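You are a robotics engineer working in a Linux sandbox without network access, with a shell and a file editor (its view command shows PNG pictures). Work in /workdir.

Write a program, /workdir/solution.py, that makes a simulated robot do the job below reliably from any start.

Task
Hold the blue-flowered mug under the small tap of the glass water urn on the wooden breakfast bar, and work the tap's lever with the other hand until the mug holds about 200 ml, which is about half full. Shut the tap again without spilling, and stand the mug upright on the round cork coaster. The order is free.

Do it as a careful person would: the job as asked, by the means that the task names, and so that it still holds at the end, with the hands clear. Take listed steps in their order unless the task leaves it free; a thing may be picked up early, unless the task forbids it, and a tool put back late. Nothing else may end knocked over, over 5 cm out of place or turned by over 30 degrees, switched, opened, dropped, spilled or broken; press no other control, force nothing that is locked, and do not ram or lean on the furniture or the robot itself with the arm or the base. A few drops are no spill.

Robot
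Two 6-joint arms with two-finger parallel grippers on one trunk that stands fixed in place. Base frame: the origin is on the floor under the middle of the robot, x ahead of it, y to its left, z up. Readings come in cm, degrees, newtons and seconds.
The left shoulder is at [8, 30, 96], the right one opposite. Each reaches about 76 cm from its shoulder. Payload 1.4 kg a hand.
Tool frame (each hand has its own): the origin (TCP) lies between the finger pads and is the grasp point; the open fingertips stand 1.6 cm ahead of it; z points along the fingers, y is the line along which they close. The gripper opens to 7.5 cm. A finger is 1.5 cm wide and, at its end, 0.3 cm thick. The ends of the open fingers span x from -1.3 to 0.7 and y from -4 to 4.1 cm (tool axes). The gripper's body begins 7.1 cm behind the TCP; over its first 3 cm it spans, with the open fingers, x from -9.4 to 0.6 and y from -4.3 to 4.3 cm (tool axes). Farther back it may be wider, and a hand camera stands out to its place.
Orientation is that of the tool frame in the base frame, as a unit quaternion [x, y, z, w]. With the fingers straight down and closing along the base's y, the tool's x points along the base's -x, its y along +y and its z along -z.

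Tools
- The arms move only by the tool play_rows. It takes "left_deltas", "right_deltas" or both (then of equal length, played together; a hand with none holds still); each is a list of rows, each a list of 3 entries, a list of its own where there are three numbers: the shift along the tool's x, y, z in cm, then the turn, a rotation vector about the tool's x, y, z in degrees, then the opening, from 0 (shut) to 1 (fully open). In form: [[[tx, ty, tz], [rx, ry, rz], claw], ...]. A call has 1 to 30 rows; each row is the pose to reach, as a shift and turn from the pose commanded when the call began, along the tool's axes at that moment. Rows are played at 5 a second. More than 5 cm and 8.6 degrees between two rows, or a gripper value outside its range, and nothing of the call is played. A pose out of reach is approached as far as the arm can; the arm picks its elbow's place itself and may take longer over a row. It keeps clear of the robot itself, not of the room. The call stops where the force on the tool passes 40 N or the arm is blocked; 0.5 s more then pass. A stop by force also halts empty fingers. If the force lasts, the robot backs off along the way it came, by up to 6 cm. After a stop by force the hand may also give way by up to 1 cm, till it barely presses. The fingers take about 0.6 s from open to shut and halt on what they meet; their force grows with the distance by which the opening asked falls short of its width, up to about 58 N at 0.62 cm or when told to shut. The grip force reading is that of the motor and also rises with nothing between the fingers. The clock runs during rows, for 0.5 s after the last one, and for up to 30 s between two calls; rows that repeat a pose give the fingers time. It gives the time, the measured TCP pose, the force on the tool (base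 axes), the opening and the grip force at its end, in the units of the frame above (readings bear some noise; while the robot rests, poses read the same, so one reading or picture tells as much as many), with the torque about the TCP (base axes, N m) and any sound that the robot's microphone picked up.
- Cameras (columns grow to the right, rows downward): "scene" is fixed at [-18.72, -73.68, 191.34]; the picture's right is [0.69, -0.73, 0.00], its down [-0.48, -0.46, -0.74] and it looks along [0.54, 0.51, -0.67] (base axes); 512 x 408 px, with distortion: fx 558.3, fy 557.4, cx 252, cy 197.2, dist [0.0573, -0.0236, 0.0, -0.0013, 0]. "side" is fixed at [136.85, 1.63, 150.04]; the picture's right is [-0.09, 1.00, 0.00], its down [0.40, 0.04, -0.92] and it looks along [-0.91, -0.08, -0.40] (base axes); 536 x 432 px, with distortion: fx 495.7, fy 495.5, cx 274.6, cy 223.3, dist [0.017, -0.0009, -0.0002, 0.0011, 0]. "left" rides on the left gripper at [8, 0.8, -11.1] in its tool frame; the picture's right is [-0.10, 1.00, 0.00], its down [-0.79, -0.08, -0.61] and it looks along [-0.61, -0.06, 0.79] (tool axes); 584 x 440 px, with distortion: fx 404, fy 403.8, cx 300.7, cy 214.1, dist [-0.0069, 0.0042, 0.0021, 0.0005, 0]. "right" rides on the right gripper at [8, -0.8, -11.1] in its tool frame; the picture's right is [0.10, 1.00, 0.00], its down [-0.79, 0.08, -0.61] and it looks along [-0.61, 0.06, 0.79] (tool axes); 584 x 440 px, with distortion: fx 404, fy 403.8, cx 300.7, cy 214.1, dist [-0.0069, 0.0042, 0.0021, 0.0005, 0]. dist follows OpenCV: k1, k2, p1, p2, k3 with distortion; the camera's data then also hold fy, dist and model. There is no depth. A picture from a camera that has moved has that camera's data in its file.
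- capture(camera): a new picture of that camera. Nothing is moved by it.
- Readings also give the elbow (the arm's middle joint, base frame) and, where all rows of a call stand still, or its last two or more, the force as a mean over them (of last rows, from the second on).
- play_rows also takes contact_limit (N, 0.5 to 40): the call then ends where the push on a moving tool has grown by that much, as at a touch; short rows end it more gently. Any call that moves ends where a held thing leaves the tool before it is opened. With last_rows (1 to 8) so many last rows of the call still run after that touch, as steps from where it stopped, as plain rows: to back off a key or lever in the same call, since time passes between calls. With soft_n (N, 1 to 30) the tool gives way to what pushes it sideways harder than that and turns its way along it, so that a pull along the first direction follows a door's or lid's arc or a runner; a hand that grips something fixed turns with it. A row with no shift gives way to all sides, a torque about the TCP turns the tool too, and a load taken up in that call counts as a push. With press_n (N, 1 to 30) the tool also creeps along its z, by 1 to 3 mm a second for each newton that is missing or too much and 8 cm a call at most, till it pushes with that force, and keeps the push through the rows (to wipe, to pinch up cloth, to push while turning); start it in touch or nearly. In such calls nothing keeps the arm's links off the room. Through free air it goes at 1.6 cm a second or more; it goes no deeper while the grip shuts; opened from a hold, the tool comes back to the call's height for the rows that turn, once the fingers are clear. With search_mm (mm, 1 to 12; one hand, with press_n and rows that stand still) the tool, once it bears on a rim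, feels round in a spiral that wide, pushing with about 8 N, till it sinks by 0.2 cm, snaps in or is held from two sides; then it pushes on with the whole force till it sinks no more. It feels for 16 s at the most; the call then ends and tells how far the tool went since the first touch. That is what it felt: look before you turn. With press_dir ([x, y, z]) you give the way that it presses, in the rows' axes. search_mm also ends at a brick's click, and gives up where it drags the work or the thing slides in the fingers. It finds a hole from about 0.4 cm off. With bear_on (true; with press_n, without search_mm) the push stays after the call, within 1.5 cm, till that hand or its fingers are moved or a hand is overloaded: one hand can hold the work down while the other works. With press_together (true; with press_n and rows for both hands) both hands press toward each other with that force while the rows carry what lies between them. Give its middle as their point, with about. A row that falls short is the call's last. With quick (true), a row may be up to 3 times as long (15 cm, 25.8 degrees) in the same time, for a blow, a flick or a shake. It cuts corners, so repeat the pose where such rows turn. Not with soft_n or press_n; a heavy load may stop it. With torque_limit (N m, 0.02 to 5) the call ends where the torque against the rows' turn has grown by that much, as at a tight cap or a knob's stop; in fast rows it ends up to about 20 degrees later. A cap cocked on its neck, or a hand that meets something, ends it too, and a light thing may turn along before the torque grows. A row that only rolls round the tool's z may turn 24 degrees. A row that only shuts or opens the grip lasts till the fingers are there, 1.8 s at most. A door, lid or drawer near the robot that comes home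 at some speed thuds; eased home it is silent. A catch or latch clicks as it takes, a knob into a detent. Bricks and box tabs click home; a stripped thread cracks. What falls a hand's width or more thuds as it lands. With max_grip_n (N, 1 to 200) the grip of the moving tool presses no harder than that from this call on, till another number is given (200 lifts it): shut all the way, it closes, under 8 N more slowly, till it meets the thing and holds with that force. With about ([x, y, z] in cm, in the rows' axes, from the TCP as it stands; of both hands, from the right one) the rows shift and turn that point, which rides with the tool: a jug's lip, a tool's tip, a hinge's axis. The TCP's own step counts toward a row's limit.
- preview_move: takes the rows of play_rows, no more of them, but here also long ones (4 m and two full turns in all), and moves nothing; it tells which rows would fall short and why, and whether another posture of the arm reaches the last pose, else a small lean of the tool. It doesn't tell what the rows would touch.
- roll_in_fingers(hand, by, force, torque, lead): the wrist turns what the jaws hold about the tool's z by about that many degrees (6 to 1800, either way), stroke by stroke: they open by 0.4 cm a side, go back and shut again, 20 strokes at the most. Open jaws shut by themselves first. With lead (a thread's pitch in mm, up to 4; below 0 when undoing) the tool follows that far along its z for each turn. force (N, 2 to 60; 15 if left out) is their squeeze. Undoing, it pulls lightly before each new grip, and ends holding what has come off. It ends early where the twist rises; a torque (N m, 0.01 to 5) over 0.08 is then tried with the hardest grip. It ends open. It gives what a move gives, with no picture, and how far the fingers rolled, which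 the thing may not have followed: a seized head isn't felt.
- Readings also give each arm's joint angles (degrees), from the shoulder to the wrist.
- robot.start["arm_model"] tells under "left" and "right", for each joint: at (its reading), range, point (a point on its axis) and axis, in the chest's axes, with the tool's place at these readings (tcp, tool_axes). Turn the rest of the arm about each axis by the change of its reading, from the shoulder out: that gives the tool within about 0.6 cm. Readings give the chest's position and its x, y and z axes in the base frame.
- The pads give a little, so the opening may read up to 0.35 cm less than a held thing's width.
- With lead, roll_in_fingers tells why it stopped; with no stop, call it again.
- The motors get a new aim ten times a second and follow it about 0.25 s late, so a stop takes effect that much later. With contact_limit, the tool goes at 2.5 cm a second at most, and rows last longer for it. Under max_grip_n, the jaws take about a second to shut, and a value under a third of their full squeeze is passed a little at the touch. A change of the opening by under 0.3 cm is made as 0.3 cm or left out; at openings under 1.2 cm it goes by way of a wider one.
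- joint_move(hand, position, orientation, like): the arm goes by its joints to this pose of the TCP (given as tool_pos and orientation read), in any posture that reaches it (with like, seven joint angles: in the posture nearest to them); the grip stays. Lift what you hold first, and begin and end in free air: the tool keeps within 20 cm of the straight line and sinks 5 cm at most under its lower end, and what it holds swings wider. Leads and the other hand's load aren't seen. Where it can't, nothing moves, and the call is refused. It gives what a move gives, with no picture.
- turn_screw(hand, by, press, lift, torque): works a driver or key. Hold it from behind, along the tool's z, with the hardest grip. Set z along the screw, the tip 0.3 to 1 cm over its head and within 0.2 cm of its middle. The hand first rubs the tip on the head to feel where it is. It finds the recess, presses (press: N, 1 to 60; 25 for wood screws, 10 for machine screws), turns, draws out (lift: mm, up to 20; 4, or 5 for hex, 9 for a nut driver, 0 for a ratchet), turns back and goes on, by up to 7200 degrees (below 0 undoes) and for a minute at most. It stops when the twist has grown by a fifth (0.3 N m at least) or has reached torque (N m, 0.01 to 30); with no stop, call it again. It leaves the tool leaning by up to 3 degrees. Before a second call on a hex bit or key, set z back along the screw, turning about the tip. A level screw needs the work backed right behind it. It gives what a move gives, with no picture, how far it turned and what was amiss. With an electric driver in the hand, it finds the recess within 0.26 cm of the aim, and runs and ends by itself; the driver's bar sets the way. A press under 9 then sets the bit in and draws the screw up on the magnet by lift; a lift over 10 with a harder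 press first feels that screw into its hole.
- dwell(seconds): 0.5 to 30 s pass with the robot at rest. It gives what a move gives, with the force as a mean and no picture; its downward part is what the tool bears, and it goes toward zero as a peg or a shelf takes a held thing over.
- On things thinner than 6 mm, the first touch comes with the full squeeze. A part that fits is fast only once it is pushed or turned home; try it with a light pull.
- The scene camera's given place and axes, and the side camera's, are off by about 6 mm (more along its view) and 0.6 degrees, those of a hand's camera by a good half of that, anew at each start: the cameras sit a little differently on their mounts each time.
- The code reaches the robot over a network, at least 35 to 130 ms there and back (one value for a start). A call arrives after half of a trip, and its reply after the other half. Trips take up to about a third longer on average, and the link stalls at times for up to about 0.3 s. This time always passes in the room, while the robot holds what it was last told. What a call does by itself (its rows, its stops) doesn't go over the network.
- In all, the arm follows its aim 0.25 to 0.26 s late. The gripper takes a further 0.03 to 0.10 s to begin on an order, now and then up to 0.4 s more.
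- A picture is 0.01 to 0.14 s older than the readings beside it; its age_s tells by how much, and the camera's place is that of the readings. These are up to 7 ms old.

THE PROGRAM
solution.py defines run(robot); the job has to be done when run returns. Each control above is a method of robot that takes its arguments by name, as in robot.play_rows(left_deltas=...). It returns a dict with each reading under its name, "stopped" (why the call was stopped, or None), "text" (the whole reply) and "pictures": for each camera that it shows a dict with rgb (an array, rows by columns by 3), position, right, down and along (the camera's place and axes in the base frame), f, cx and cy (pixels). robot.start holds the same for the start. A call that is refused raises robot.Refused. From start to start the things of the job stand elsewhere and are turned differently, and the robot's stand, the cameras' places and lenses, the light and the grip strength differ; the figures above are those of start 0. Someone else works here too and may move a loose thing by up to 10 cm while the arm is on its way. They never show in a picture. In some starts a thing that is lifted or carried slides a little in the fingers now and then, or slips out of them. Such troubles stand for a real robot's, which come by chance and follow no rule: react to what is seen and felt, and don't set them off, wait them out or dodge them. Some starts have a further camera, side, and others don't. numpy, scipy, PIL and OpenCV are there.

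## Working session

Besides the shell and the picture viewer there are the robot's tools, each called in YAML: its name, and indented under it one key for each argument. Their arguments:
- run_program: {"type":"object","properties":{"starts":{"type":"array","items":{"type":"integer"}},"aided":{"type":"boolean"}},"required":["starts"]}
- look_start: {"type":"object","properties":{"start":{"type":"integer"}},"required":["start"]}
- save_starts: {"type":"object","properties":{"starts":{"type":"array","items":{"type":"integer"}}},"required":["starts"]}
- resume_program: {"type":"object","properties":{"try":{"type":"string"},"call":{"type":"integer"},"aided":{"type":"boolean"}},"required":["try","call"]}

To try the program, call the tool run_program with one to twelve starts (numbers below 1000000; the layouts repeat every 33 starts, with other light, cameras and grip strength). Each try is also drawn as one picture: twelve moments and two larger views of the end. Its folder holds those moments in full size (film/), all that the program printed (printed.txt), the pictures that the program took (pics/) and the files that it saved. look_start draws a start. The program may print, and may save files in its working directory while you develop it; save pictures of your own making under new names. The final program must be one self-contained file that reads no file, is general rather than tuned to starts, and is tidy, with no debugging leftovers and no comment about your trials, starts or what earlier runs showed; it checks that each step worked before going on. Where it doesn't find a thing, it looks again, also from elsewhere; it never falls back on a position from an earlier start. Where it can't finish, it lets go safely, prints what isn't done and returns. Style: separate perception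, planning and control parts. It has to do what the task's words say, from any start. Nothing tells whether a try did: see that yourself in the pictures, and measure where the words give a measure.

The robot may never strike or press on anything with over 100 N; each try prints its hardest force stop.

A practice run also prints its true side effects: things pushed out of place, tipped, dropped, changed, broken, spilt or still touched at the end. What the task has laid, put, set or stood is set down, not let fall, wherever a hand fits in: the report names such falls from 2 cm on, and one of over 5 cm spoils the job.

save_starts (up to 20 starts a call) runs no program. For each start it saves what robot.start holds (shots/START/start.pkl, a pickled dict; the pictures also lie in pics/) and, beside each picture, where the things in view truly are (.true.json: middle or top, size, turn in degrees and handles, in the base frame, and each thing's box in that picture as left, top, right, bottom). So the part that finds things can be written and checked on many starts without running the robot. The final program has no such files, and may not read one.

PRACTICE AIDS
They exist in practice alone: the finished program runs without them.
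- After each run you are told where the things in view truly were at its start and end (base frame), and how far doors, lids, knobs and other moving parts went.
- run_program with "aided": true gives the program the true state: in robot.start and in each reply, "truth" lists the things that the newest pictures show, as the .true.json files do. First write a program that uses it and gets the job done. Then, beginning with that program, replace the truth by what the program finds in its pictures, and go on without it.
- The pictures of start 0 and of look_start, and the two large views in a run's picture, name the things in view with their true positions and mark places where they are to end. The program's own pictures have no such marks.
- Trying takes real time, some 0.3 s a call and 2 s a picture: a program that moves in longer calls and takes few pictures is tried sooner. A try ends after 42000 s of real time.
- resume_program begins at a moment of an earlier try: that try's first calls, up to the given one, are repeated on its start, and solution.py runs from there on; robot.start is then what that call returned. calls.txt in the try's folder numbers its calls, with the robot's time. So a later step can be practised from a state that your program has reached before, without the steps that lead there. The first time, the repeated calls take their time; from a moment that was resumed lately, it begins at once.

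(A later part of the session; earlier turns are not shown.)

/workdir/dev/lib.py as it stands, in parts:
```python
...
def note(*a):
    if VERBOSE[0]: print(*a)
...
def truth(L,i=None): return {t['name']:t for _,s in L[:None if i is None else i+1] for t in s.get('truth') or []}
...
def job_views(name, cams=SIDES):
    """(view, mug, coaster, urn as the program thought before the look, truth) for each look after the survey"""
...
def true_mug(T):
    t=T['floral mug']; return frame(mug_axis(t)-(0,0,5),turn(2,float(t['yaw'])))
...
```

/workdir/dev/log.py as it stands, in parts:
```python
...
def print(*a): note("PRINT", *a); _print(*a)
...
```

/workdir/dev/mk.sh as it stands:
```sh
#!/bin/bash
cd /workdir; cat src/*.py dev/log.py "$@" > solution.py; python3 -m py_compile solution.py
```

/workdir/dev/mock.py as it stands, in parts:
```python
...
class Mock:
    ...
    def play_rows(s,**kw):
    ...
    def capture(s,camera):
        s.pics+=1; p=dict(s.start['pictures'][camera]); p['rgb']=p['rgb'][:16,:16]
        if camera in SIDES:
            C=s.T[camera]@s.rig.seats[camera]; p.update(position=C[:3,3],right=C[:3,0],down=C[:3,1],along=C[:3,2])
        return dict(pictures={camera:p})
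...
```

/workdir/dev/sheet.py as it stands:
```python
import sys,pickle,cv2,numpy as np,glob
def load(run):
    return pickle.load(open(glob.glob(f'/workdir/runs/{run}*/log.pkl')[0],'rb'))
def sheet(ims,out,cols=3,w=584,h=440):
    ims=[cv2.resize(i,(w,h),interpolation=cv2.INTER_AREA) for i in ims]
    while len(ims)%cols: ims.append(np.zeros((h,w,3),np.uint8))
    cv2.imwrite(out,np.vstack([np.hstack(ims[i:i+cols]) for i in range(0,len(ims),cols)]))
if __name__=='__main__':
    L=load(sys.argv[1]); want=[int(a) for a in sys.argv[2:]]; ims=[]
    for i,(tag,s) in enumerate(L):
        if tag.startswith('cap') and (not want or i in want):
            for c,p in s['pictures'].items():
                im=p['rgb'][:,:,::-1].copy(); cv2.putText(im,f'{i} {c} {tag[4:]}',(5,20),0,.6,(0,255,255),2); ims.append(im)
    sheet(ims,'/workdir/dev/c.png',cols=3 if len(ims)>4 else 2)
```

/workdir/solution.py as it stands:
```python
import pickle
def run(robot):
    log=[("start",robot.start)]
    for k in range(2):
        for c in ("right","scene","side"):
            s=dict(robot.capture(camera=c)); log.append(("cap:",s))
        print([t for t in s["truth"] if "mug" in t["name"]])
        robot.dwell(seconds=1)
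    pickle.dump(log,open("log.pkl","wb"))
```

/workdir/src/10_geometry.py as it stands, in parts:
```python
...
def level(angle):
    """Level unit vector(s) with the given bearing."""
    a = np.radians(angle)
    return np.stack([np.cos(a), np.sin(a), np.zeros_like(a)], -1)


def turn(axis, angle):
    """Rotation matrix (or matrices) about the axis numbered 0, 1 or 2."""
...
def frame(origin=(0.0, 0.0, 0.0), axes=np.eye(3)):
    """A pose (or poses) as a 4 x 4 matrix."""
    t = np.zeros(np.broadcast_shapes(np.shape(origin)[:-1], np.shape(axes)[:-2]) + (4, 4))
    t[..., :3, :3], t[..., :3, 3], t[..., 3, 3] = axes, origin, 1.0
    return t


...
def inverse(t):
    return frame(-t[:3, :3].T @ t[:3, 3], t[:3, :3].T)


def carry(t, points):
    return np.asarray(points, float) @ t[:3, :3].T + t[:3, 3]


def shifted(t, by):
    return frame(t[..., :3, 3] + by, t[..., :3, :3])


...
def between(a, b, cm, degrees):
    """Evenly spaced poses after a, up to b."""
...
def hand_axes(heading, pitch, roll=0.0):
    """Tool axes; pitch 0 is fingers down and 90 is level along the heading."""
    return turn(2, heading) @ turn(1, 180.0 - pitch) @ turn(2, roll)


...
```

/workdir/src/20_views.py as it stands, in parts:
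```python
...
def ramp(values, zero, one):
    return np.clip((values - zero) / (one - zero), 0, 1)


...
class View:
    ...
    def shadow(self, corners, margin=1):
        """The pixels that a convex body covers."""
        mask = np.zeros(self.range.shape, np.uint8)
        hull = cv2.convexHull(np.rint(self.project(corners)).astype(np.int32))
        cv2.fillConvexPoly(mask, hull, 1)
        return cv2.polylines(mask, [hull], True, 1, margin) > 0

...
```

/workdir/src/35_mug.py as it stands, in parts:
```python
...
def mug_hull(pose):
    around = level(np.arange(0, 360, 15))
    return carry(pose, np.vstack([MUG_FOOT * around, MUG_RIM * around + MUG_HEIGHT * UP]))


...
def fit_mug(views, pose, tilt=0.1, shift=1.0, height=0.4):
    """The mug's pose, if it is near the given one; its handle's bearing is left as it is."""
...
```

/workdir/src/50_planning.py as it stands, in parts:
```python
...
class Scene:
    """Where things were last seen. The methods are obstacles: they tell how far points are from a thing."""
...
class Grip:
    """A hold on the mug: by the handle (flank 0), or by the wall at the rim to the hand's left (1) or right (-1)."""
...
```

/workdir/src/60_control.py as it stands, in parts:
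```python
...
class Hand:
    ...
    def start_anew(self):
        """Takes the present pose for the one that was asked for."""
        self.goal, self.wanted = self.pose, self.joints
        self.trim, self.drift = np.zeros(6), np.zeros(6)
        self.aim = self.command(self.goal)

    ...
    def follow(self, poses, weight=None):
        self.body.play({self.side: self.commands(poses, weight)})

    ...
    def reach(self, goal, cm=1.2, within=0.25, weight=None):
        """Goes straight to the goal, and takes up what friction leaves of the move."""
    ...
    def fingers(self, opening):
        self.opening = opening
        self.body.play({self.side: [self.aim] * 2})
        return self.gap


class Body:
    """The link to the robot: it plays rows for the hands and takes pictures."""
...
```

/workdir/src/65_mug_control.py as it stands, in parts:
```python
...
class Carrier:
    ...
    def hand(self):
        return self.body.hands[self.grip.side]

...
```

View /workdir/dev/c.png

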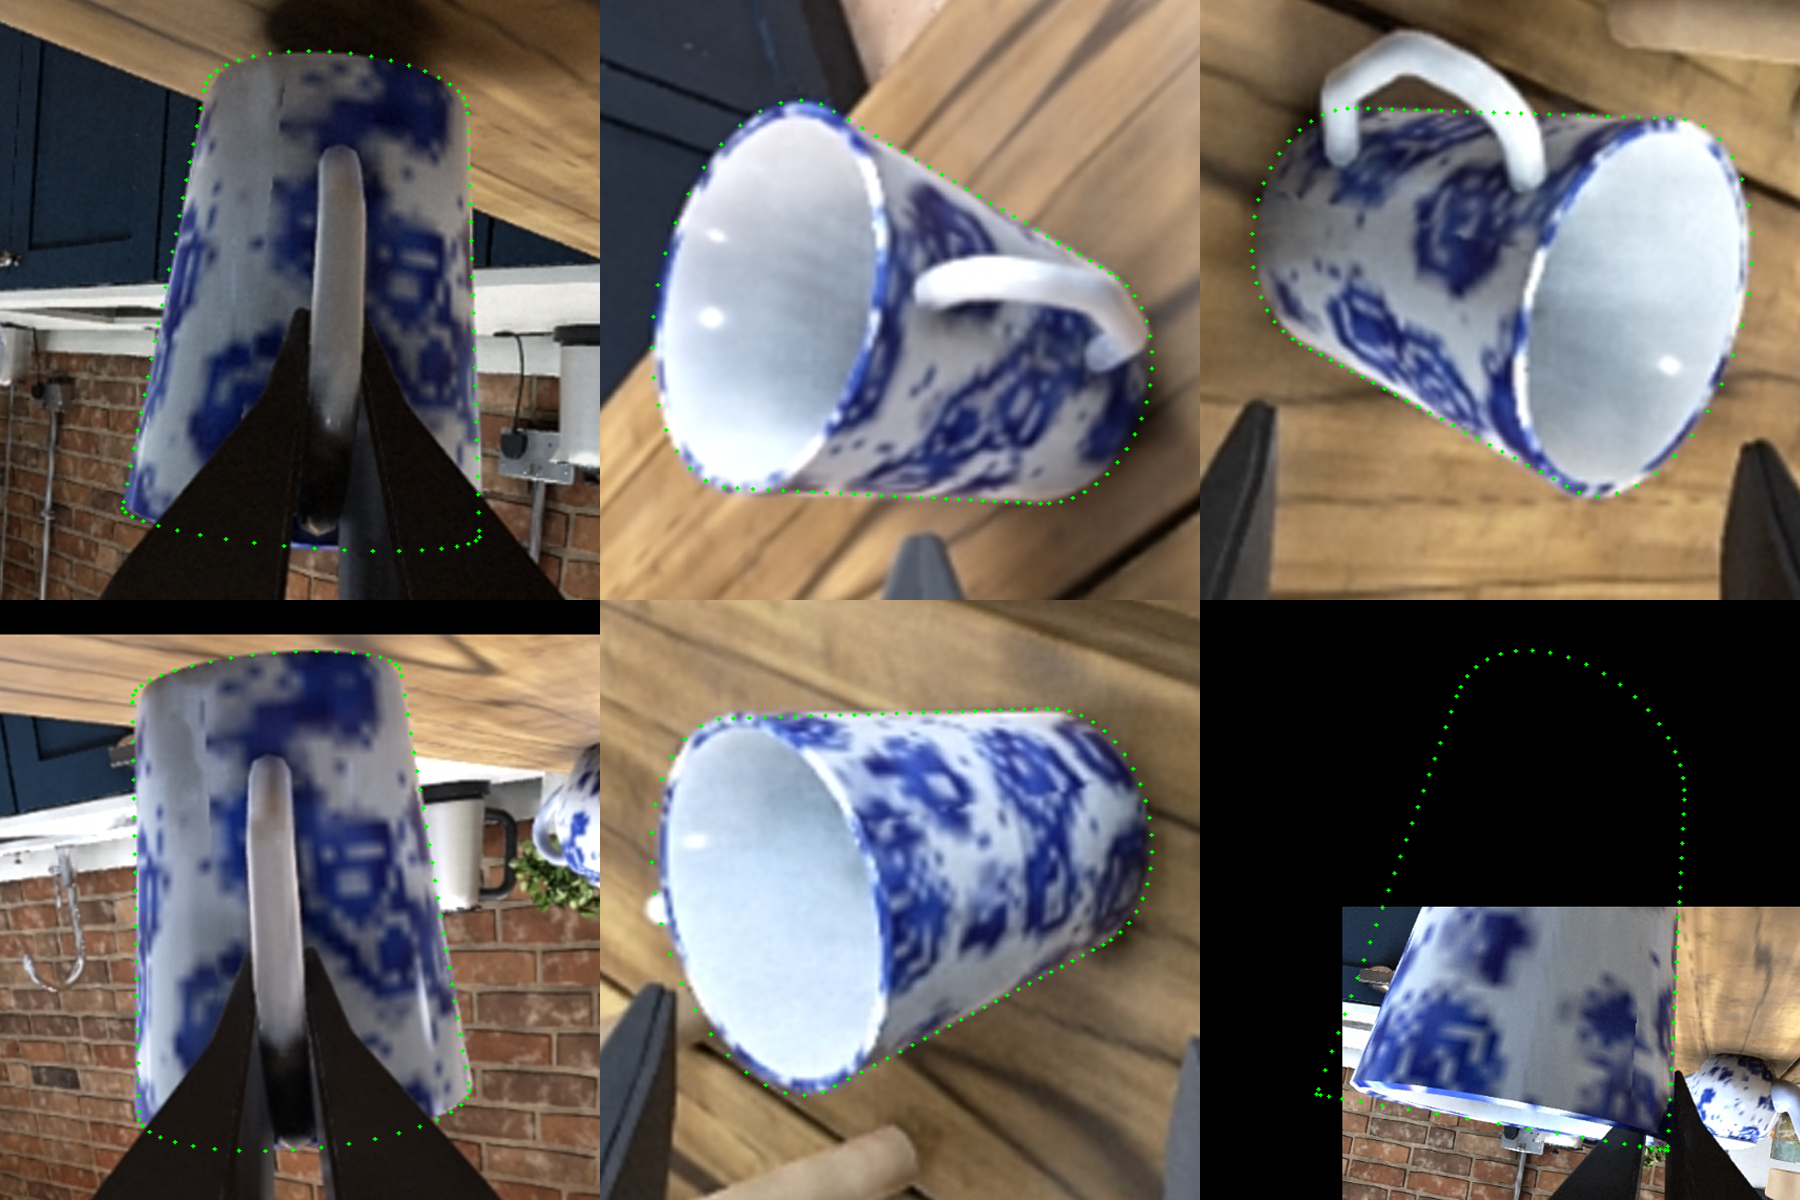

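```bash
cd /workdir; grep -n "pick_up\|check_hold\|set_down\|slipped\|^#.*pour" runs/014_start67/out.txt runs/014_start69/out.txt | cut -c1-190 | sed 's/runs.014_start//; s/  */ /g'
```

```text
67/out.txt:43:#25 [41.5] pick_up Grip(side='right', pitch=50, flank=-1, heading=285.0)
67/out.txt:70:#41 [71.3] pick_up Grip(side='right', pitch=50, flank=-1, heading=285.0)
67/out.txt:97:#56 [97.9] pick_up Grip(side='right', pitch=50, flank=-1, heading=285.0)
67/out.txt:116: #70 [113.4] check_hold [ 50.92 -20.67 97.3 ] yaw 44 tilt 1.5 floor 95.20 in hand [-0.15 -0.22 0.13] [-1.16 0.66 0. ]
67/out.txt:120: #72 [119.1] check_hold [52.94 -5.17 96.94] yaw 121 tilt 2.3 floor 95.20 in hand [ 0.04 -0.76 0.18] [-3.41 0.45 0.02]
67/out.txt:122:#76 [123.0] set_down
67/out.txt:134:#83 [131.1] pick_up Grip(side='left', pitch=65, flank=0, heading=180.0)
67/out.txt:153: #95 [148.1] check_hold [51.48 -5.83 96.75] yaw 121 tilt 1.8 floor 95.33 in hand [-0.25 -0.09 0.05] [0.25 1.93 0. ]
67/out.txt:157: #97 [151.8] check_hold [59.57 1.6 96.83] yaw 106 tilt 1.4 floor 95.33 in hand [ 0.17 -0.03 -0.26] [ 0.21 0.3 -0. ]
67/out.txt:162: #101 [154.8] check_hold [59.44 1.15 96.83] yaw 106 tilt 0.9 floor 95.33 in hand [ 0.3 -0.01 -0.28] [ 0.27 -0.72 -0. ]
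67/out.txt:176:#108 [163.6] pour 100.0
67/out.txt:190: #122 [191.4] check_hold [58.92 1.6 97.11] yaw 105 tilt 1.0 floor 95.33 in hand [ 0.17 -0.04 -0.27] [ 0.18 -0.65 -0.01]
67/out.txt:201:#127 [199.4] pour 88.77299124144218
67/out.txt:215: #139 [223.8] check_hold [58.95 1.65 95.87] yaw 105 tilt 0.3 floor 95.33 in hand [ 0.02 -0.08 -0.29] [ 0.06 -0.13 -0.01]
67/out.txt:227: #144 [240.0] check_hold [50.28 13.6 97.21] yaw 120 tilt 0.9 floor 95.33 in hand [ 0.09 -0.03 -0.24] [ 0.18 0.68 -0. ]
67/out.txt:231: #146 [241.1] check_hold [50.23 13.58 97.58] yaw 120 tilt 0.8 floor 95.33 in hand [ 0.22 -0.04 -0.16] [-0.22 1.93 -0. ]
67/out.txt:243:#153 [249.9] set_down
69/out.txt:43:#25 [44.7] pick_up Grip(side='right', pitch=55, flank=0, heading=180.0)
69/out.txt:60:#37 [73.8] pick_up Grip(side='right', pitch=65, flank=0, heading=180.0)
69/out.txt:79: #49 [89.9] check_hold [ 68.1 -23.19 96.93] yaw 143 tilt 5.2 floor 95.04 in hand [-0.12 -0.07 0.16] [-0.15 4.86 0. ]
69/out.txt:83: #51 [95.7] check_hold [61.99 -5.49 97.23] yaw 159 tilt 1.8 floor 95.04 in hand [-0.15 -0.03 0.13] [-0.3 5.65 0.01]
69/out.txt:85:#53 [98.0] set_down
69/out.txt:97:#60 [106.5] pick_up Grip(side='left', pitch=65, flank=0, heading=180.0)
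69/out.txt:116: #72 [127.3] check_hold [61.18 -4.73 96.3 ] yaw 160 tilt 3.4 floor 95.19 in hand [-0.07 -0.03 -0.04] [ 0.07 4.09 -0. ]
69/out.txt:120: #74 [131.8] check_hold [62.04 1.25 96.86] yaw 111 tilt 0.8 floor 95.19 in hand [-0.22 0.01 -0.05] [0.06 4.63 0. ]
69/out.txt:125: #76 [133.0] check_hold [61.97 1.35 96.88] yaw 110 tilt 0.5 floor 95.19 in hand [-0.21 0.03 -0.06] [0.04 4.9 0. ]
69/out.txt:136:#80 [140.2] pour 100.0
69/out.txt:150: #93 [167.6] check_hold [61.46 2.53 95.66] yaw 110 tilt 1.2 floor 95.19 in hand [-0.43 0.03 -0.19] [ 0.09 6.07 -0. ]
69/out.txt:157:#95 [173.7] pour 90.50162333985682
69/out.txt:171: #107 [199.7] check_hold [61.34 2.69 96.23] yaw 110 tilt 1.1 floor 95.19 in hand [-0.34 0.04 -0.07] [0.04 5.88 0. ]
69/out.txt:183: #112 [217.5] check_hold [63.58 20.54 96.66] yaw 125 tilt 2.7 floor 95.19 in hand [ 0.08 0.01 -0.4 ] [-0.1 3.66 0.01]
69/out.txt:187: #115 [219.8] check_hold [64.04 20.1 97.86] yaw 125 tilt 0.8 floor 95.19 in hand [ 0.22 0.04 -0.4 ] [-0.05 2.47 0.01]
69/out.txt:199:#122 [229.6] set_down
```

```bash
cd /workdir/dev; cat > t47.py <<'EOF'
from lib import *
def pattern_shift(before, now, pose, far):
    """how far flowers moved (cm) and likeness"""
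    mask = (before.shadow(mug_hull(pose)) & np.isinf(before.range)).astype(np.float32)
    a,b=(cv2.GaussianBlur(ramp(v.green,-0.1,-0.5).astype(np.float32),(0,0),3) for v in (before,now))
    x,y,w,h=cv2.boundingRect(mask.astype(np.uint8)); m=80
    big=cv2.copyMakeBorder(b,m,m,m,m,cv2.BORDER_CONSTANT,value=0.0)[y:y+h+2*m,x:x+w+2*m]
    r=np.nan_to_num(cv2.matchTemplate(big,a[y:y+h,x:x+w],cv2.TM_CCOEFF_NORMED,mask=mask[y:y+h,x:x+w]))
    k=np.unravel_index(r.argmax(),r.shape)
    return (np.array(k[::-1])-m)*far/404, r.max(), r[m,m]
for name,sets in (('014_start68',((36,38),(92,94),(92,67))),('014_start67',((70,72),(95,97,101,122,139,144,146))),('014_start69',((49,51),(72,74,76,93,107,112,115)))):
    J={v.i:(v,M,T) for v,M,C,U,T in job_views(name)}
    for s in sets:
        v0,M,T=J[s[0]]; M=fit_mug([v0],true_mug(T),shift=1.3,height=.7)
        for i in s[1:]:
            t=time.time(); print(name,s[0],i,pattern_shift(v0,J[i][0],M,np.linalg.norm(M[:3,3]+5*UP-v0.eye)-3),J[i][2]['floral mug']['tilt'],round(time.time()-t,2))
EOF
python3 t47.py
```

```text
014_start68 36 38 (array([ 0.21, -3.04]), np.float32(0.5649478), np.float32(0.072704606)) 5 0.02
014_start68 92 94 (array([ 0.  , -0.25]), np.float32(0.944167), np.float32(0.839499)) 9 0.02
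014_start68 92 67 (array([-0.17, -2.08]), np.float32(0.5524192), np.float32(0.08724742)) 4 0.02
014_start67 70 72 (array([ 0.06, -0.15]), np.float32(0.90367955), np.float32(0.8325854)) 2 0.02
014_start67 95 97 (array([-0.04, -0.2 ]), np.float32(0.96312785), np.float32(0.8489978)) 5 0.02
014_start67 95 101 (array([-0.04, -0.2 ]), np.float32(0.9649969), np.float32(0.8532112)) 3 0.02
014_start67 95 122 (array([-0.04, -0.24]), np.float32(0.9655535), np.float32(0.8404993)) 3 0.02
014_start67 95 139 (array([-0.04, -0.24]), np.float32(0.963578), np.float32(0.8360983)) 3 0.02
014_start67 95 144 (array([-0.04, -0.24]), np.float32(0.9621951), np.float32(0.8313873)) 3 0.01
014_start67 95 146 (array([-0.04, -0.24]), np.float32(0.96166813), np.float32(0.82999396)) 4 0.01
014_start69 49 51 (array([0., 0.]), np.float32(0.9901984), np.float32(0.9901984)) 4 0.02
014_start69 72 74 (array([0., 0.]), np.float32(0.98001915), np.float32(0.98001915)) 4 0.02
014_start69 72 76 (array([0., 0.]), np.float32(0.97822154), np.float32(0.97822154)) 5 0.02
014_start69 72 93 (array([0., 0.]), np.float32(0.97654486), np.float32(0.97654486)) 5 0.02
014_start69 72 107 (array([0., 0.]), np.float32(0.97346145), np.float32(0.97346145)) 5 0.02
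014_start69 72 112 (array([-0.04, -0.29]), np.float32(0.9540894), np.float32(0.8205185)) 10 0.01
014_start69 72 115 (array([-0.04, -0.29]), np.float32(0.9539357), np.float32(0.818441)) 7 0.02
```

```bash
cd /workdir/dev; cat > mkres.py <<'EOF'
"""mkres.py run call script.py : builds solution.py that resumes with rig and scene of that run; script defines go(robot, body)"""
import sys,pickle,base64,glob,zlib,numpy as np,subprocess
sys.path.insert(0,'/workdir/dev')
from sheet import load
run,call,script=sys.argv[1],int(sys.argv[2]),sys.argv[3]
L=load(run); st=pickle.load(open(glob.glob(f'/workdir/runs/{run}*/rig.pkl')[0],'rb'))
s0={k:v for k,v in L[0][1].items() if k not in('text','truth')}
s0['pictures']={c:{**p,'rgb':np.zeros((8,8,3),np.uint8)} for c,p in s0['pictures'].items()}
later=[m for m in st['marks'] if m[0]>call and m[3] is not None]; earlier=[m for m in st['marks'] if m[0]<=call and m[3] is not None]
sc=(later[0] if later and later[0][0]<call+12 or not earlier else earlier[-1])[3]
reading={k:v for k,v in next(s for _,s in L[call::-1] if 'left_tool_pos' in s).items() if k not in ('pictures','text','truth','_kw')}
blob=base64.b64encode(zlib.compress(pickle.dumps((s0,st['off'],st['mounts'],st['bar'],sc,reading)))).decode()
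open('/workdir/dev/res.py','w').write(f'''

def _run(robot):
    import base64, zlib
    s0, off, mounts, bar, sc, reading = pickle.loads(zlib.decompress(base64.b64decode("{blob}")))
    robot.start = s0
    body = Body(robot); body.reading = reading; body.rig.mounts = mounts
    for s in SIDES:
        body.rig.arms[s].offsets = off[s]; h = body.hands[s]; h.start_anew(); h.opening = 0.0 if reading[s + "_grasp_force"] > 10 else min(h.gap, FULL_GAP)
    body.scene = Scene(Bar(bar), sc[2], sc[1], sc[0])
    go(robot, body)
''')
subprocess.run(['/workdir/dev/mk.sh','dev/res.py','dev/'+script])
EOF
cat > e11.py <<'EOF'

def go(robot, body):
    Z, A, FORCE, FILM = 9.0, 0.6, None, 24
    grip = Grip("right", 50, -1, 270.0); hand = body.hands["right"]; mug = body.scene.mug = frame((57.25, -24.82, 95.03), turn(2, 56.0))
    grasp = mug @ frame(axes=turn(2, grip.heading)) @ frame((A, 3.75 * grip.flank, Z), turn(0, -5.0 * grip.flank) @ hand_axes(0, grip.pitch))
    hand.reach(grasp, cm=0.7); hand.fingers(0.0)
    hand.centre = carry(inverse(grasp) @ mug, (0.3, 0, 4.5))
    hand.follow(between(hand.goal, shifted(hand.goal, LIFT * UP), 0.3, 4), weight=MUG_WEIGHT)
    for k in range(FILM):
        s = robot.capture(camera="right"); t = robot.truth["floral mug"]
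        note(k, s.get("clock"), s.get("right_tool_pos"), s.get("right_finger_gap"), s.get("right_grasp_force"), t["centre"], t["yaw"], t["tilt"])
EOF
python3 mkres.py 014_start66 70 e11.py; python3 - <<'EOF'
import sys; sys.path.insert(0,'/workdir/dev')
from sheet import load
L=load('014_start66'); print([k for k in L[70][1]]); print(L[70][1]['text'][:600])
EOF
```

```text
['stopped', 'text', 'taken', 'truth', 'pictures', '_kw']
taken
```

resume_program:
  try: "014_start66"
  call: 70
  aided: true

```text
start 66: the program ran to its end; ended at 144 s after 28 calls; force stops 0; side effects: mug is still touched; picture: runs/016_start66/film.png
truly, at the start (base frame, cm): floral mug middle [62.4, -31.7, 100.0], turned 22.0 degrees; cork coaster middle [69.8, 10.4, 95.3], turned -142.0 degrees; water filter urn tap middle [57.9, -13.4, 113.1], turned to 0.0 degrees (shut 0.0, open 80.0)
truly, at the end (base frame, cm): floral mug middle [57.4, -24.4, 101.9], turned 55.0 degrees; cork coaster middle [69.8, 10.4, 95.3], turned -142.0 degrees; water filter urn middle [69.5, -13.4, 107.5], turned -90.0 degrees
truly, parts that move: water filter urn tap turns from 0 (shut) to 80 (open) degrees: 0 at the start, 0 to 0 on the way, 0 at the end
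```

```bash
cd /workdir; cut -c1-200 runs/016_start66/out.txt
```

```text
  #0 [0.0] __init__ None
  #2 [137.1] reach right err [-0.03 -0.06 -0.16] 0.1 trim [ 0.   -0.75  0.39  0.53 -0.1   0.14]
  #3 [138.5] fingers right 0.0 gap 0.74 F [4.0, 1.0, 1.5] off [-0.16 -0.05 -0.23]
0 None None None None [57.4, -24.4, 101.9] 55.0 0
1 None None None None [57.4, -24.4, 101.9] 55.0 0
2 None None None None [57.4, -24.4, 101.9] 55.0 0
3 None None None None [57.4, -24.4, 101.9] 55.0 0
4 None None None None [57.4, -24.4, 101.9] 55.0 0
5 None None None None [57.4, -24.4, 101.9] 55.0 0
6 None None None None [57.4, -24.4, 101.9] 55.0 0
7 None None None None [57.4, -24.4, 101.9] 55.0 0
8 None None None None [57.4, -24.4, 101.9] 55.0 0
9 None None None None [57.4, -24.4, 101.9] 55.0 0
10 None None None None [57.4, -24.4, 101.9] 55.0 0
11 None None None None [57.4, -24.4, 101.9] 55.0 0
12 None None None None [57.4, -24.4, 101.9] 55.0 0
13 None None None None [57.4, -24.4, 101.9] 55.0 0
14 None None None None [57.4, -24.4, 101.9] 55.0 0
15 None None None None [57.4, -24.4, 101.9] 55.0 0
16 None None None None [57.4, -24.4, 101.9] 55.0 0
17 None None None None [57.4, -24.4, 101.9] 55.0 0
18 None None None None [57.4, -24.4, 101.9] 55.0 0
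19 None None None None [57.4, -24.4, 101.9] 55.0 0
20 None None None None [57.4, -24.4, 101.9] 55.0 0
21 None None None None [57.4, -24.4, 101.9] 55.0 0
22 None None None None [57.4, -24.4, 101.9] 55.0 0
23 None None None None [57.4, -24.4, 101.9] 55.0 0
END 140.3 29 24
```

```bash
cd /workdir/dev; cat > e11.py <<'EOF'

def go(robot, body):
    Z, A, LAT, FORCE = PARAMS
    grip = Grip("right", 50, -1, 270.0); hand = body.hands["right"]; mug = body.scene.mug = frame((57.25, -24.82, 95.03), turn(2, 56.0))
    grasp = mug @ frame(axes=turn(2, grip.heading)) @ frame((A, LAT * grip.flank, Z), turn(0, -5.0 * grip.flank) @ hand_axes(0, grip.pitch))
    def say(k):
        s = body.reading; t = robot.truth["floral mug"]
        note(k, s.get("clock"), s.get("right_tool_pos"), s.get("right_finger_gap"), s.get("right_grasp_force"), t["centre"], t["yaw"], t["tilt"])
    hand.reach(grasp, cm=0.7); say("at")
    if FORCE: robot.play_rows(right_deltas=[[[0, 0, 0], [0, 0, 0], 0.0]] * 2, max_grip_n=FORCE)
    hand.fingers(0.0); say("shut")
    hand.centre = carry(inverse(grasp) @ mug, (0.3, 0, 4.5))
    try:
        hand.follow(between(hand.goal, shifted(hand.goal, LIFT * UP), 0.3, 4), weight=MUG_WEIGHT); say("lift")
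        top = hand.goal
        for k in range(8):
            hand.follow(between(hand.goal, shifted(top, (0, 2.0 * (k + 1), 0)), 1.0, 4)); say(k)
            if body.reading["right_grasp_force"] < 5: robot.capture(camera="right")
    except Trouble as t:
        note(t); say("stop")
    robot.capture(camera="right"); body.reading = robot.dwell(seconds=1.0); say("end")
EOF
(echo "PARAMS = (9.0, 0.6, 3.75, None)"; cat e11.py) > e11p.py; python3 mkres.py 014_start66 70 e11p.py
```

```text
(no output)
```

resume_program:
  try: "014_start66"
  call: 70
  aided: true

```text
start 66: the program ran to its end; ended at 151 s after 15 calls; force stops 0; side effects: mug is still touched; urn tap is still touched; picture: runs/017_start66/film.png
truly, at the start (base frame, cm): floral mug middle [62.4, -31.7, 100.0], turned 22.0 degrees; cork coaster middle [69.8, 10.4, 95.3], turned -142.0 degrees; water filter urn tap middle [57.9, -13.4, 113.1], turned to 0.0 degrees (shut 0.0, open 80.0)
truly, at the end (base frame, cm): floral mug middle [57.8, -10.5, 100.2], turned 37.0 degrees; cork coaster middle [69.8, 10.4, 95.3], turned -142.0 degrees; water filter urn tap middle [57.9, -12.6, 113.1], turned to -0.0 degrees (shut 0.0, open 80.0); water filter urn middle [69.5, -13.2, 107.5], turned -93.0 degrees
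truly, parts that move: water filter urn tap turns from 0 (shut) to 80 (open) degrees: 0 at the start, 0 to 0 on the way, -0 at the end
```

```bash
cd /workdir; cut -c1-200 runs/017_start66/out.txt
```

```text
  #0 [0.0] __init__ None
  #2 [137.1] reach right err [-0.1  -0.07 -0.22] 0.3 trim [ 0.   -0.74  0.36  0.53  0.    0.13]
at 137.1 [54.08, -29.45, 103.28] 4.45 0.0 [57.1, -24.3, 100.0] 55.0 0
  #3 [138.5] fingers right 0.0 gap 0.74 F [4.5, 0.8, 0.8] off [-0.11 -0.05 -0.2 ]
shut 138.5 [54.07, -29.43, 103.3] 0.74 57.9 [57.1, -24.3, 100.0] 55.0 0
lift 140.3 [54.3, -29.39, 104.98] 0.74 57.8 [57.3, -24.4, 101.6] 55.0 0
0 141.4 [54.37, -27.2, 105.42] 0.74 58.2 [57.4, -22.3, 102.1] 54.0 1
1 142.4 [54.33, -25.27, 105.32] 0.74 58.3 [57.3, -20.3, 102.0] 54.0 1
2 143.5 [54.69, -23.35, 106.11] 1.09 0.4 [56.7, -19.9, 100.1] 51.0 19
3 144.6 [54.36, -21.4, 105.31] 0.23 57.5 [58.2, -17.1, 100.1] 38.0 2
4 145.7 [54.4, -19.58, 105.48] 0.2 57.8 [58.1, -15.1, 100.1] 38.0 2
5 146.7 [54.54, -17.65, 105.55] 0.2 57.9 [58.2, -13.1, 100.1] 38.0 2
6 147.8 [54.5, -16.08, 105.63] 0.2 58.2 [58.2, -11.6, 100.1] 38.0 2
7 148.8 [54.21, -14.74, 105.98] 0.2 58.2 [57.8, -10.5, 100.2] 37.0 4
end 150.6 [54.25, -14.71, 106.11] 0.2 57.7 [57.8, -10.5, 100.2] 37.0 4
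END 150.6 16 2
```

```bash
cd /workdir/dev; sed -i 's/for k in range(8):/for k in range(14):/; s/(0, 2.0 \* (k + 1), 0)/(0, -2.0 * (2 - abs((k + 1) % 4 - 2)), 0)/' e11.py; (echo "PARAMS = (7.5, 1.3, 3.36, None)"; cat e11.py) > e11p.py; python3 mkres.py 014_start66 70 e11p.py
```

```text
(no output)
```

resume_program:
  try: "014_start66"
  call: 70
  aided: true

```text
start 66: the program ran to its end; ended at 159 s after 22 calls; force stops 0; side effects: mug is still touched; picture: runs/018_start66/film.png
truly, at the start (base frame, cm): floral mug middle [62.4, -31.7, 100.0], turned 22.0 degrees; cork coaster middle [69.8, 10.4, 95.3], turned -142.0 degrees; water filter urn tap middle [57.9, -13.4, 113.1], turned to 0.0 degrees (shut 0.0, open 80.0)
truly, at the end (base frame, cm): floral mug middle [58.0, -28.7, 101.6], turned 47.0 degrees; cork coaster middle [69.8, 10.4, 95.3], turned -142.0 degrees; water filter urn tap middle [57.9, -13.4, 113.1], turned to 0.0 degrees (shut 0.0, open 80.0); water filter urn middle [69.5, -13.4, 107.5], turned -90.0 degrees
truly, parts that move: water filter urn tap turns from 0 (shut) to 80 (open) degrees: 0 at the start, 0 to 0 on the way, 0 at the end
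```

```bash
cd /workdir; cut -c1-200 runs/018_start66/out.txt; cd dev; (echo "PARAMS = (7.5, 1.3, 3.36, 15)"; cat e11.py) > e11p.py; python3 mkres.py 014_start66 70 e11p.py
```

```text
  #0 [0.0] __init__ None
  #4 [139.5] reach right err [ 0.17 -0.05  0.15] 0.6 trim [ 0.02 -0.73  0.68  0.18 -0.15  0.18]
at 139.5 [55.16, -29.5, 102.13] 4.45 0.2 [57.1, -24.3, 100.0] 55.0 0
  #5 [141.0] fingers right 0.0 gap 0.9 F [1.5, 1.2, 2.6] off [0.09 0.02 0.17]
shut 141.0 [55.08, -29.43, 102.14] 0.9 58.0 [57.9, -24.6, 100.2] 48.0 4
lift 142.8 [55.11, -29.52, 103.41] 0.9 57.8 [57.8, -24.7, 101.4] 48.0 3
0 143.8 [54.98, -31.51, 103.51] 0.9 58.0 [57.8, -26.7, 101.5] 48.0 4
1 144.9 [54.96, -33.35, 103.53] 0.9 57.8 [57.8, -28.6, 101.5] 48.0 4
2 145.9 [55.03, -31.23, 103.7] 0.9 57.8 [57.8, -26.6, 101.7] 48.0 4
3 147.0 [55.15, -29.32, 103.56] 0.82 58.7 [58.1, -24.8, 101.6] 48.0 6
4 148.0 [55.11, -31.62, 103.38] 0.82 57.5 [58.1, -26.9, 101.4] 47.0 6
5 149.1 [55.03, -33.42, 103.44] 0.82 57.4 [58.0, -28.8, 101.5] 47.0 6
6 150.1 [55.19, -31.17, 103.73] 0.82 57.7 [58.1, -26.7, 101.8] 48.0 7
7 151.2 [55.25, -29.29, 103.63] 0.82 57.9 [58.2, -24.8, 101.7] 48.0 7
8 152.2 [55.09, -31.48, 103.38] 0.82 57.9 [58.1, -26.8, 101.4] 47.0 6
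9 153.2 [55.1, -33.39, 103.51] 0.82 57.7 [58.1, -28.7, 101.6] 47.0 6
10 154.3 [55.04, -31.22, 103.66] 0.82 57.8 [58.0, -26.7, 101.7] 48.0 6
11 155.3 [55.12, -29.27, 103.57] 0.82 57.7 [58.0, -24.7, 101.6] 48.0 6
12 156.4 [55.07, -31.54, 103.45] 0.82 57.5 [58.1, -26.8, 101.4] 47.0 6
13 157.4 [54.99, -33.37, 103.57] 0.82 58.3 [58.0, -28.7, 101.6] 47.0 6
end 159.2 [54.98, -33.38, 103.55] 0.82 57.9 [58.0, -28.7, 101.6] 47.0 6
END 159.2 23 1
```

resume_program:
  try: "014_start66"
  call: 70
  aided: true

```text
start 66: the program ran to its end; ended at 160 s after 21 calls; force stops 0; side effects: mug is still touched; picture: runs/019_start66/film.png
truly, at the start (base frame, cm): floral mug middle [62.4, -31.7, 100.0], turned 22.0 degrees; cork coaster middle [69.8, 10.4, 95.3], turned -142.0 degrees; water filter urn tap middle [57.9, -13.4, 113.1], turned to 0.0 degrees (shut 0.0, open 80.0)
truly, at the end (base frame, cm): floral mug middle [57.7, -28.5, 101.6], turned 50.0 degrees; cork coaster middle [69.8, 10.4, 95.3], turned -142.0 degrees; water filter urn tap middle [57.9, -13.4, 113.1], turned to 0.0 degrees (shut 0.0, open 80.0); water filter urn middle [69.5, -13.4, 107.5], turned -90.0 degrees
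truly, parts that move: water filter urn tap turns from 0 (shut) to 80 (open) degrees: 0 at the start, 0 to 0 on the way, 0 at the end
```

```bash
cd /workdir; cut -c1-200 runs/019_start66/out.txt
```

```text
  #0 [0.0] __init__ None
  #2 [137.4] reach right err [-0.09  0.04 -0.  ] 0.4 trim [ 0.18 -0.99  0.81  0.23 -0.15 -0.2 ]
at 137.4 [54.9, -29.41, 101.98] 4.45 0.0 [57.1, -24.3, 100.0] 55.0 0
  #4 [141.9] fingers right 0.0 gap 1.17 F [4.6, 1.0, 2.1] off [-0.11  0.16  0.08]
shut 141.9 [54.89, -29.3, 102.06] 1.17 18.1 [57.1, -24.3, 100.0] 54.0 1
lift 143.8 [55.01, -29.35, 103.84] 0.9 31.2 [57.7, -24.5, 101.7] 50.0 4
0 144.8 [54.93, -31.42, 103.58] 0.9 30.8 [57.7, -26.6, 101.5] 50.0 4
1 145.9 [54.82, -33.39, 103.62] 0.9 30.9 [57.7, -28.6, 101.6] 50.0 5
2 146.9 [54.87, -31.12, 103.82] 0.9 30.1 [57.6, -26.5, 101.8] 50.0 5
3 147.9 [54.98, -29.22, 103.74] 0.9 30.8 [57.7, -24.5, 101.7] 50.0 5
4 149.0 [55.01, -31.45, 103.46] 0.9 31.3 [57.8, -26.6, 101.4] 50.0 4
5 150.0 [54.95, -33.36, 103.5] 0.9 30.1 [57.8, -28.6, 101.4] 50.0 4
6 151.1 [55.01, -31.09, 103.9] 0.9 30.0 [57.8, -26.5, 101.9] 50.0 5
7 152.1 [55.15, -29.21, 103.79] 0.9 30.3 [57.9, -24.5, 101.7] 50.0 5
8 153.2 [55.07, -31.4, 103.62] 0.9 30.4 [57.8, -26.6, 101.5] 50.0 4
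9 154.2 [54.96, -33.3, 103.64] 0.9 30.4 [57.8, -28.5, 101.6] 50.0 4
10 155.2 [55.06, -31.12, 103.74] 0.9 30.2 [57.8, -26.5, 101.7] 50.0 5
11 156.3 [55.03, -29.19, 103.74] 0.9 30.3 [57.8, -24.5, 101.7] 50.0 5
12 157.3 [54.93, -31.33, 103.43] 0.9 30.2 [57.7, -26.5, 101.3] 50.0 4
13 158.4 [54.93, -33.3, 103.62] 0.9 30.0 [57.8, -28.5, 101.6] 50.0 4
end 160.2 [54.92, -33.3, 103.62] 0.9 29.9 [57.7, -28.5, 101.6] 50.0 4
END 160.2 22 1
```

```bash
cd /workdir/dev; sed -i 's/for k in range(14):/for k in range(22):/; s/(0, -2.0 \* (2 - abs((k + 1) % 4 - 2)), 0)/(0, -2.0 * (4 - abs((k + 1) % 8 - 4)), 0)/' e11.py; (echo "PARAMS = (7.5, 0.5, 3.5, None)"; cat e11.py) > e11p.py; python3 mkres.py 014_start66 70 e11p.py
```

```text
(no output)
```

resume_program:
  try: "014_start66"
  call: 70
  aided: true

```text
start 66: the program ran to its end; ended at 166 s after 28 calls; force stops 0; side effects: mug is still touched; picture: runs/020_start66/film.png
truly, at the start (base frame, cm): floral mug middle [62.4, -31.7, 100.0], turned 22.0 degrees; cork coaster middle [69.8, 10.4, 95.3], turned -142.0 degrees; water filter urn tap middle [57.9, -13.4, 113.1], turned to 0.0 degrees (shut 0.0, open 80.0)
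truly, at the end (base frame, cm): floral mug middle [56.6, -27.9, 101.9], turned 65.0 degrees; cork coaster middle [69.8, 10.4, 95.3], turned -142.0 degrees; water filter urn tap middle [57.9, -13.4, 113.1], turned to 0.0 degrees (shut 0.0, open 80.0); water filter urn middle [69.5, -13.4, 107.5], turned -90.0 degrees
truly, parts that move: water filter urn tap turns from 0 (shut) to 80 (open) degrees: 0 at the start, 0 to 0 on the way, 0 at the end
```

```bash
cd /workdir; cut -c1-200 runs/020_start66/out.txt
```

```text
  #0 [0.0] __init__ None
  #2 [137.4] reach right err [-0.07 -0.09 -0.2 ] 0.2 trim [ 0.   -0.77  0.23  0.94  0.13  0.11]
at 137.4 [54.18, -29.22, 101.8] 4.45 0.0 [57.1, -24.3, 100.0] 55.0 0
  #3 [138.9] fingers right 0.0 gap 1.09 F [3.8, 0.8, 1.2] off [-0.    0.08  0.1 ]
shut 138.9 [54.25, -29.05, 102.08] 1.09 58.0 [56.2, -23.8, 100.1] 66.0 2
lift 140.7 [54.31, -29.08, 103.77] 1.05 57.2 [56.3, -23.9, 101.7] 65.0 3
0 141.8 [54.3, -31.04, 103.72] 1.05 58.5 [56.4, -25.9, 101.6] 65.0 4
1 142.8 [54.22, -33.08, 103.69] 1.05 58.1 [56.3, -28.0, 101.6] 65.0 4
2 143.8 [54.12, -35.02, 103.65] 1.05 58.2 [56.3, -30.0, 101.6] 65.0 4
3 144.9 [54.1, -36.87, 103.69] 1.05 57.5 [56.3, -31.9, 101.7] 65.0 4
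4 145.9 [54.12, -34.75, 103.91] 1.05 58.2 [56.2, -29.9, 101.9] 65.0 4
5 147.0 [54.39, -32.77, 103.72] 1.05 58.7 [56.5, -27.9, 101.7] 65.0 4
6 148.0 [54.41, -30.98, 103.73] 1.05 57.5 [56.5, -26.0, 101.6] 65.0 4
7 149.1 [54.39, -28.93, 103.82] 1.05 57.4 [56.5, -24.0, 101.7] 65.0 4
8 150.1 [54.38, -31.14, 103.6] 1.05 57.7 [56.5, -26.0, 101.5] 65.0 4
9 151.2 [54.35, -33.06, 103.73] 1.05 57.9 [56.5, -28.0, 101.7] 65.0 4
10 152.2 [54.27, -34.99, 103.67] 1.05 57.9 [56.5, -30.0, 101.6] 65.0 4
11 153.3 [54.24, -36.89, 103.64] 1.05 57.7 [56.4, -32.0, 101.6] 65.0 4
12 154.3 [54.3, -34.74, 103.67] 1.05 57.8 [56.5, -30.0, 101.6] 65.0 4
13 155.4 [54.4, -32.78, 103.76] 1.05 57.7 [56.5, -27.9, 101.7] 65.0 4
14 156.4 [54.36, -30.89, 103.72] 1.05 57.5 [56.5, -26.0, 101.6] 65.0 4
15 157.4 [54.36, -28.94, 103.9] 1.05 58.3 [56.5, -24.0, 101.7] 65.0 4
16 158.5 [54.32, -31.07, 103.54] 1.05 58.0 [56.5, -26.0, 101.4] 65.0 4
17 159.5 [54.26, -32.94, 103.69] 1.05 57.9 [56.5, -27.9, 101.6] 64.0 4
18 160.6 [54.24, -34.91, 103.61] 1.05 58.0 [56.4, -29.9, 101.5] 64.0 4
19 161.6 [54.15, -36.89, 103.65] 1.05 58.1 [56.4, -32.0, 101.6] 64.0 4
20 162.9 [54.29, -34.68, 103.89] 1.05 58.0 [56.4, -29.9, 101.8] 65.0 4
21 163.9 [54.42, -32.74, 103.98] 1.05 58.0 [56.6, -27.9, 101.9] 65.0 5
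end 165.7 [54.43, -32.74, 103.98] 1.05 57.5 [56.6, -27.9, 101.9] 65.0 5
END 165.7 29 1
```

```bash
cd /workdir/dev; sed -i 's/for k in range(22):/for k in range(8):/; s/LIFT \* UP/2.3 * UP/' e11.py; (echo "PARAMS = (7.5, 1.05, 3.45, None)"; cat e11.py) > e11p.py; python3 mkres.py 014_start66 70 e11p.py
```

```text
(no output)
```

resume_program:
  try: "014_start66"
  call: 70
  aided: true

```text
start 66: the program ran to its end; ended at 151 s after 14 calls; force stops 0; side effects: mug is still touched; picture: runs/021_start66/film.png
truly, at the start (base frame, cm): floral mug middle [62.4, -31.7, 100.0], turned 22.0 degrees; cork coaster middle [69.8, 10.4, 95.3], turned -142.0 degrees; water filter urn tap middle [57.9, -13.4, 113.1], turned to 0.0 degrees (shut 0.0, open 80.0)
truly, at the end (base frame, cm): floral mug middle [57.6, -24.3, 102.4], turned 53.0 degrees; cork coaster middle [69.8, 10.4, 95.3], turned -142.0 degrees; water filter urn middle [69.5, -13.4, 107.5], turned -90.0 degrees
truly, parts that move: water filter urn tap turns from 0 (shut) to 80 (open) degrees: 0 at the start, 0 to 0 on the way, 0 at the end
```

```bash
cd /workdir; cut -c1-200 runs/021_start66/out.txt; cd dev; (echo "PARAMS = (7.0, 1.25, 3.35, None)"; cat e11.py) > e11p.py; python3 mkres.py 014_start66 70 e11p.py
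```

```text
  #0 [0.0] __init__ None
  #2 [137.4] reach right err [-0.09 -0.   -0.23] 0.7 trim [ 0.3  -0.81  0.32  0.66 -0.5   0.23]
at 137.4 [54.63, -29.39, 101.79] 4.45 0.0 [57.1, -24.3, 100.0] 55.0 0
  #3 [138.9] fingers right 0.0 gap 0.82 F [2.4, 0.1, 1.4] off [-0.16  0.24  0.42]
shut 138.9 [54.58, -29.15, 102.41] 0.82 58.0 [57.4, -24.3, 100.2] 53.0 4
lift 141.1 [54.87, -29.13, 104.58] 0.82 57.9 [57.6, -24.3, 102.3] 53.0 4
0 142.2 [54.8, -31.27, 104.43] 0.82 58.0 [57.6, -26.3, 102.2] 52.0 4
1 143.2 [54.68, -33.22, 104.47] 0.82 57.8 [57.5, -28.4, 102.3] 52.0 4
2 144.3 [54.58, -35.16, 104.43] 0.82 58.0 [57.4, -30.3, 102.3] 52.0 4
3 145.3 [54.6, -36.98, 104.48] 0.82 57.8 [57.5, -32.2, 102.3] 52.0 4
4 146.3 [54.66, -34.92, 104.42] 0.82 57.8 [57.4, -30.3, 102.3] 53.0 4
5 147.4 [54.82, -32.92, 104.66] 0.82 57.9 [57.6, -28.2, 102.5] 53.0 5
6 148.4 [54.83, -31.17, 104.39] 0.82 58.2 [57.6, -26.5, 102.2] 53.0 4
7 149.5 [54.84, -29.09, 104.63] 0.82 58.2 [57.6, -24.3, 102.4] 53.0 4
end 151.3 [54.84, -29.08, 104.64] 0.82 58.1 [57.6, -24.3, 102.4] 53.0 5
END 151.3 15 1
```

resume_program:
  try: "014_start66"
  call: 70
  aided: true

```text
start 66: the program ran to its end; ended at 158 s after 16 calls; force stops 0; side effects: mug is still touched; picture: runs/022_start66/film.png
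truly, at the start (base frame, cm): floral mug middle [62.4, -31.7, 100.0], turned 22.0 degrees; cork coaster middle [69.8, 10.4, 95.3], turned -142.0 degrees; water filter urn tap middle [57.9, -13.4, 113.1], turned to 0.0 degrees (shut 0.0, open 80.0)
truly, at the end (base frame, cm): floral mug middle [58.3, -24.8, 102.5], turned 49.0 degrees; cork coaster middle [69.8, 10.4, 95.3], turned -142.0 degrees; water filter urn tap middle [57.9, -13.4, 113.1], turned to 0.0 degrees (shut 0.0, open 80.0); water filter urn middle [69.5, -13.4, 107.5], turned -90.0 degrees
truly, parts that move: water filter urn tap turns from 0 (shut) to 80 (open) degrees: 0 at the start, 0 to 0 on the way, 0 at the end
```

```bash
cd /workdir; cut -c1-200 runs/022_start66/out.txt
```

```text
  #0 [0.0] __init__ None
  #4 [139.7] reach right err [-0.09 -0.05  0.01] 0.2 trim [ 0.04 -0.79  0.44  0.68  0.19  0.07]
at 139.7 [54.86, -29.46, 101.5] 4.45 0.0 [57.1, -24.3, 100.0] 55.0 0
  #5 [145.6] fingers right 0.0 gap 1.33 F [1.3, 1.1, 1.5] off [-0.05  0.25  0.11]
shut 145.6 [54.91, -29.17, 101.59] 1.33 58.0 [56.8, -24.0, 100.1] 58.0 2
lift 147.8 [55.03, -29.28, 103.79] 0.74 57.8 [58.0, -24.5, 102.4] 51.0 11
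0 148.9 [54.89, -31.39, 103.63] 0.74 58.0 [57.9, -26.7, 102.2] 51.0 11
1 149.9 [54.86, -33.24, 103.73] 0.66 57.8 [58.2, -28.7, 102.3] 49.0 15
2 150.9 [54.74, -35.26, 103.69] 0.66 57.8 [58.1, -30.8, 102.3] 49.0 15
3 152.0 [54.84, -37.16, 103.81] 0.66 57.9 [58.2, -32.8, 102.5] 49.0 15
4 153.0 [54.88, -35.05, 103.73] 0.66 58.2 [58.2, -30.8, 102.4] 49.0 15
5 154.1 [54.95, -33.04, 103.85] 0.66 58.2 [58.2, -28.7, 102.5] 49.0 15
6 155.1 [55.03, -31.11, 103.88] 0.66 58.8 [58.3, -26.7, 102.5] 49.0 15
7 156.2 [55.04, -29.22, 103.88] 0.66 58.5 [58.3, -24.8, 102.5] 49.0 15
end 157.9 [55.05, -29.22, 103.9] 0.66 58.0 [58.3, -24.8, 102.5] 49.0 15
END 157.9 17 1
```

```bash
cd /workdir/dev; cat > e12.py <<'EOF'

def go(robot, body):
    Z, A, LAT, FORCE = PARAMS
    grip = Grip("right", 50, -1, 180.0); hand = body.hands["right"]
    def say(k):
        s = body.reading; t = robot.truth["floral mug"]
        note(k, s.get("clock"), s.get("right_tool_pos"), s.get("right_finger_gap"), s.get("right_grasp_force"), t["centre"], t["yaw"], t["tilt"])
    hand.follow(between(hand.goal, shifted(hand.goal, 5 * UP), 1.0, 4))
    for n in range(3):
        robot.capture(camera="right"); t = robot.truth["floral mug"]
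        if t["tilt"] > 5: break
        mug = frame(np.array(t["centre"]) - 2.0 * level(t["yaw"]) - (0, 0, 5) + (0.33, 0.53, 0.08), turn(2, t["yaw"] + 0.0))
        grasp = mug @ frame(axes=turn(2, grip.heading)) @ frame((A, LAT * grip.flank, Z), turn(0, -5.0 * grip.flank) @ hand_axes(0, grip.pitch))
        hand.reach(shifted(grasp, 5 * UP)); hand.reach(grasp, cm=0.7); say("at")
        hand.fingers(0.0); say("shut")
        hand.centre = carry(inverse(grasp) @ mug, (0.3, 0, 4.5))
        try:
            hand.follow(between(hand.goal, shifted(hand.goal, LIFT * UP), 0.3, 4), weight=MUG_WEIGHT); say("lift")
            top = hand.goal
            for k in range(6):
                hand.follow(between(hand.goal, shifted(top, (-1.0 * (3 - abs(k - 2)), 2.0 * (3 - abs(k - 2)), 0)), 1.0, 4)); say(k)
            hand.follow(between(hand.goal, grasp, 0.4, 4)); hand.follow([grasp] * 6, weight=0.0); say("down")
        except Trouble as t:
            note(t); say("stop")
        hand.fingers(OPENING); say("open")
        hand.follow(between(hand.goal, shifted(grasp, 5 * UP), 1.0, 4)); say("away")
EOF
(echo "PARAMS = (7.5, 1.05, 3.45, None)"; cat e12.py) > e11p.py; python3 mkres.py 014_start68 32 e11p.py
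```

```text
(no output)
```

resume_program:
  try: "014_start68"
  call: 32
  aided: true

```text
start 68: the program crashed; ended at 81 s after 20 calls; force stops 0; side effects: mug is still touched; picture: runs/023_start68/film.png
truly, at the start (base frame, cm): floral mug middle [59.1, -29.1, 100.0], turned 133.0 degrees; cork coaster middle [60.2, 8.3, 95.3], turned -79.0 degrees; water filter urn tap middle [53.8, -9.0, 113.1], turned to 0.0 degrees (shut 0.0, open 80.0)
truly, at the end (base frame, cm): floral mug middle [61.5, -30.3, 100.1], turned 106.0 degrees; cork coaster middle [60.2, 8.3, 95.3], turned -79.0 degrees; water filter urn middle [65.4, -9.0, 107.5], turned -90.0 degrees; water filter urn tap middle [53.8, -9.0, 113.1], turned to 0.0 degrees (shut 0.0, open 80.0); floral teapot middle [102.5, -24.5, 100.1], turned -62.0 degrees; teapot lid middle [102.6, -24.7, 106.1], turned -62.0 degrees
truly, parts that move: water filter urn tap turns from 0 (shut) to 80 (open) degrees: 0 at the start, 0 to 0 on the way, 0 at the end
Traceback (most recent call last):
  File "solution.py", line 1738, in run
    _run(r)
    ~~~~^^^
  File "solution.py", line 1756, in _run
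    go(robot, body)
    ~~^^^^^^^^^^^^^
  File "solution.py", line 1771, in go
    hand.reach(shifted(grasp, 5 * UP)); hand.reach(grasp, cm=0.7); say("at")
    ~~~~~~~~~~^^^^^^^^^^^^^^^^^^^^^^^^
  File "solution.py", line 1711, in g
    out = f(self, *a, **k)
  File "solution.py", line 1200, in reach
    self.follow(between(self.goal, goal, cm, 4.0) + [goal], weight)
    ~~~~~~~~~~~^^^^^^^^^^^^^^^^^^^^^^^^^^^^^^^^^^^^^^^^^^^^^^^^^^^^
  File "solution.py", line 1186, in follow
    self.body.play({self.side: self.commands(poses, weight)})
    ~~~~~~~~~~~~~~^^^^^^^^^^^^^^^^^^^^^^^^^^^^^^^^^^^^^^^^^^^
  File "solution.py", line 1249, in play
    raise Trouble(f"a move ended early ({why})")
<run_path>.Trouble: a move ended early (stopped in row 8 (right hand): the arm was blocked (hand on something outside); the commanded pose is now the measured one)
```

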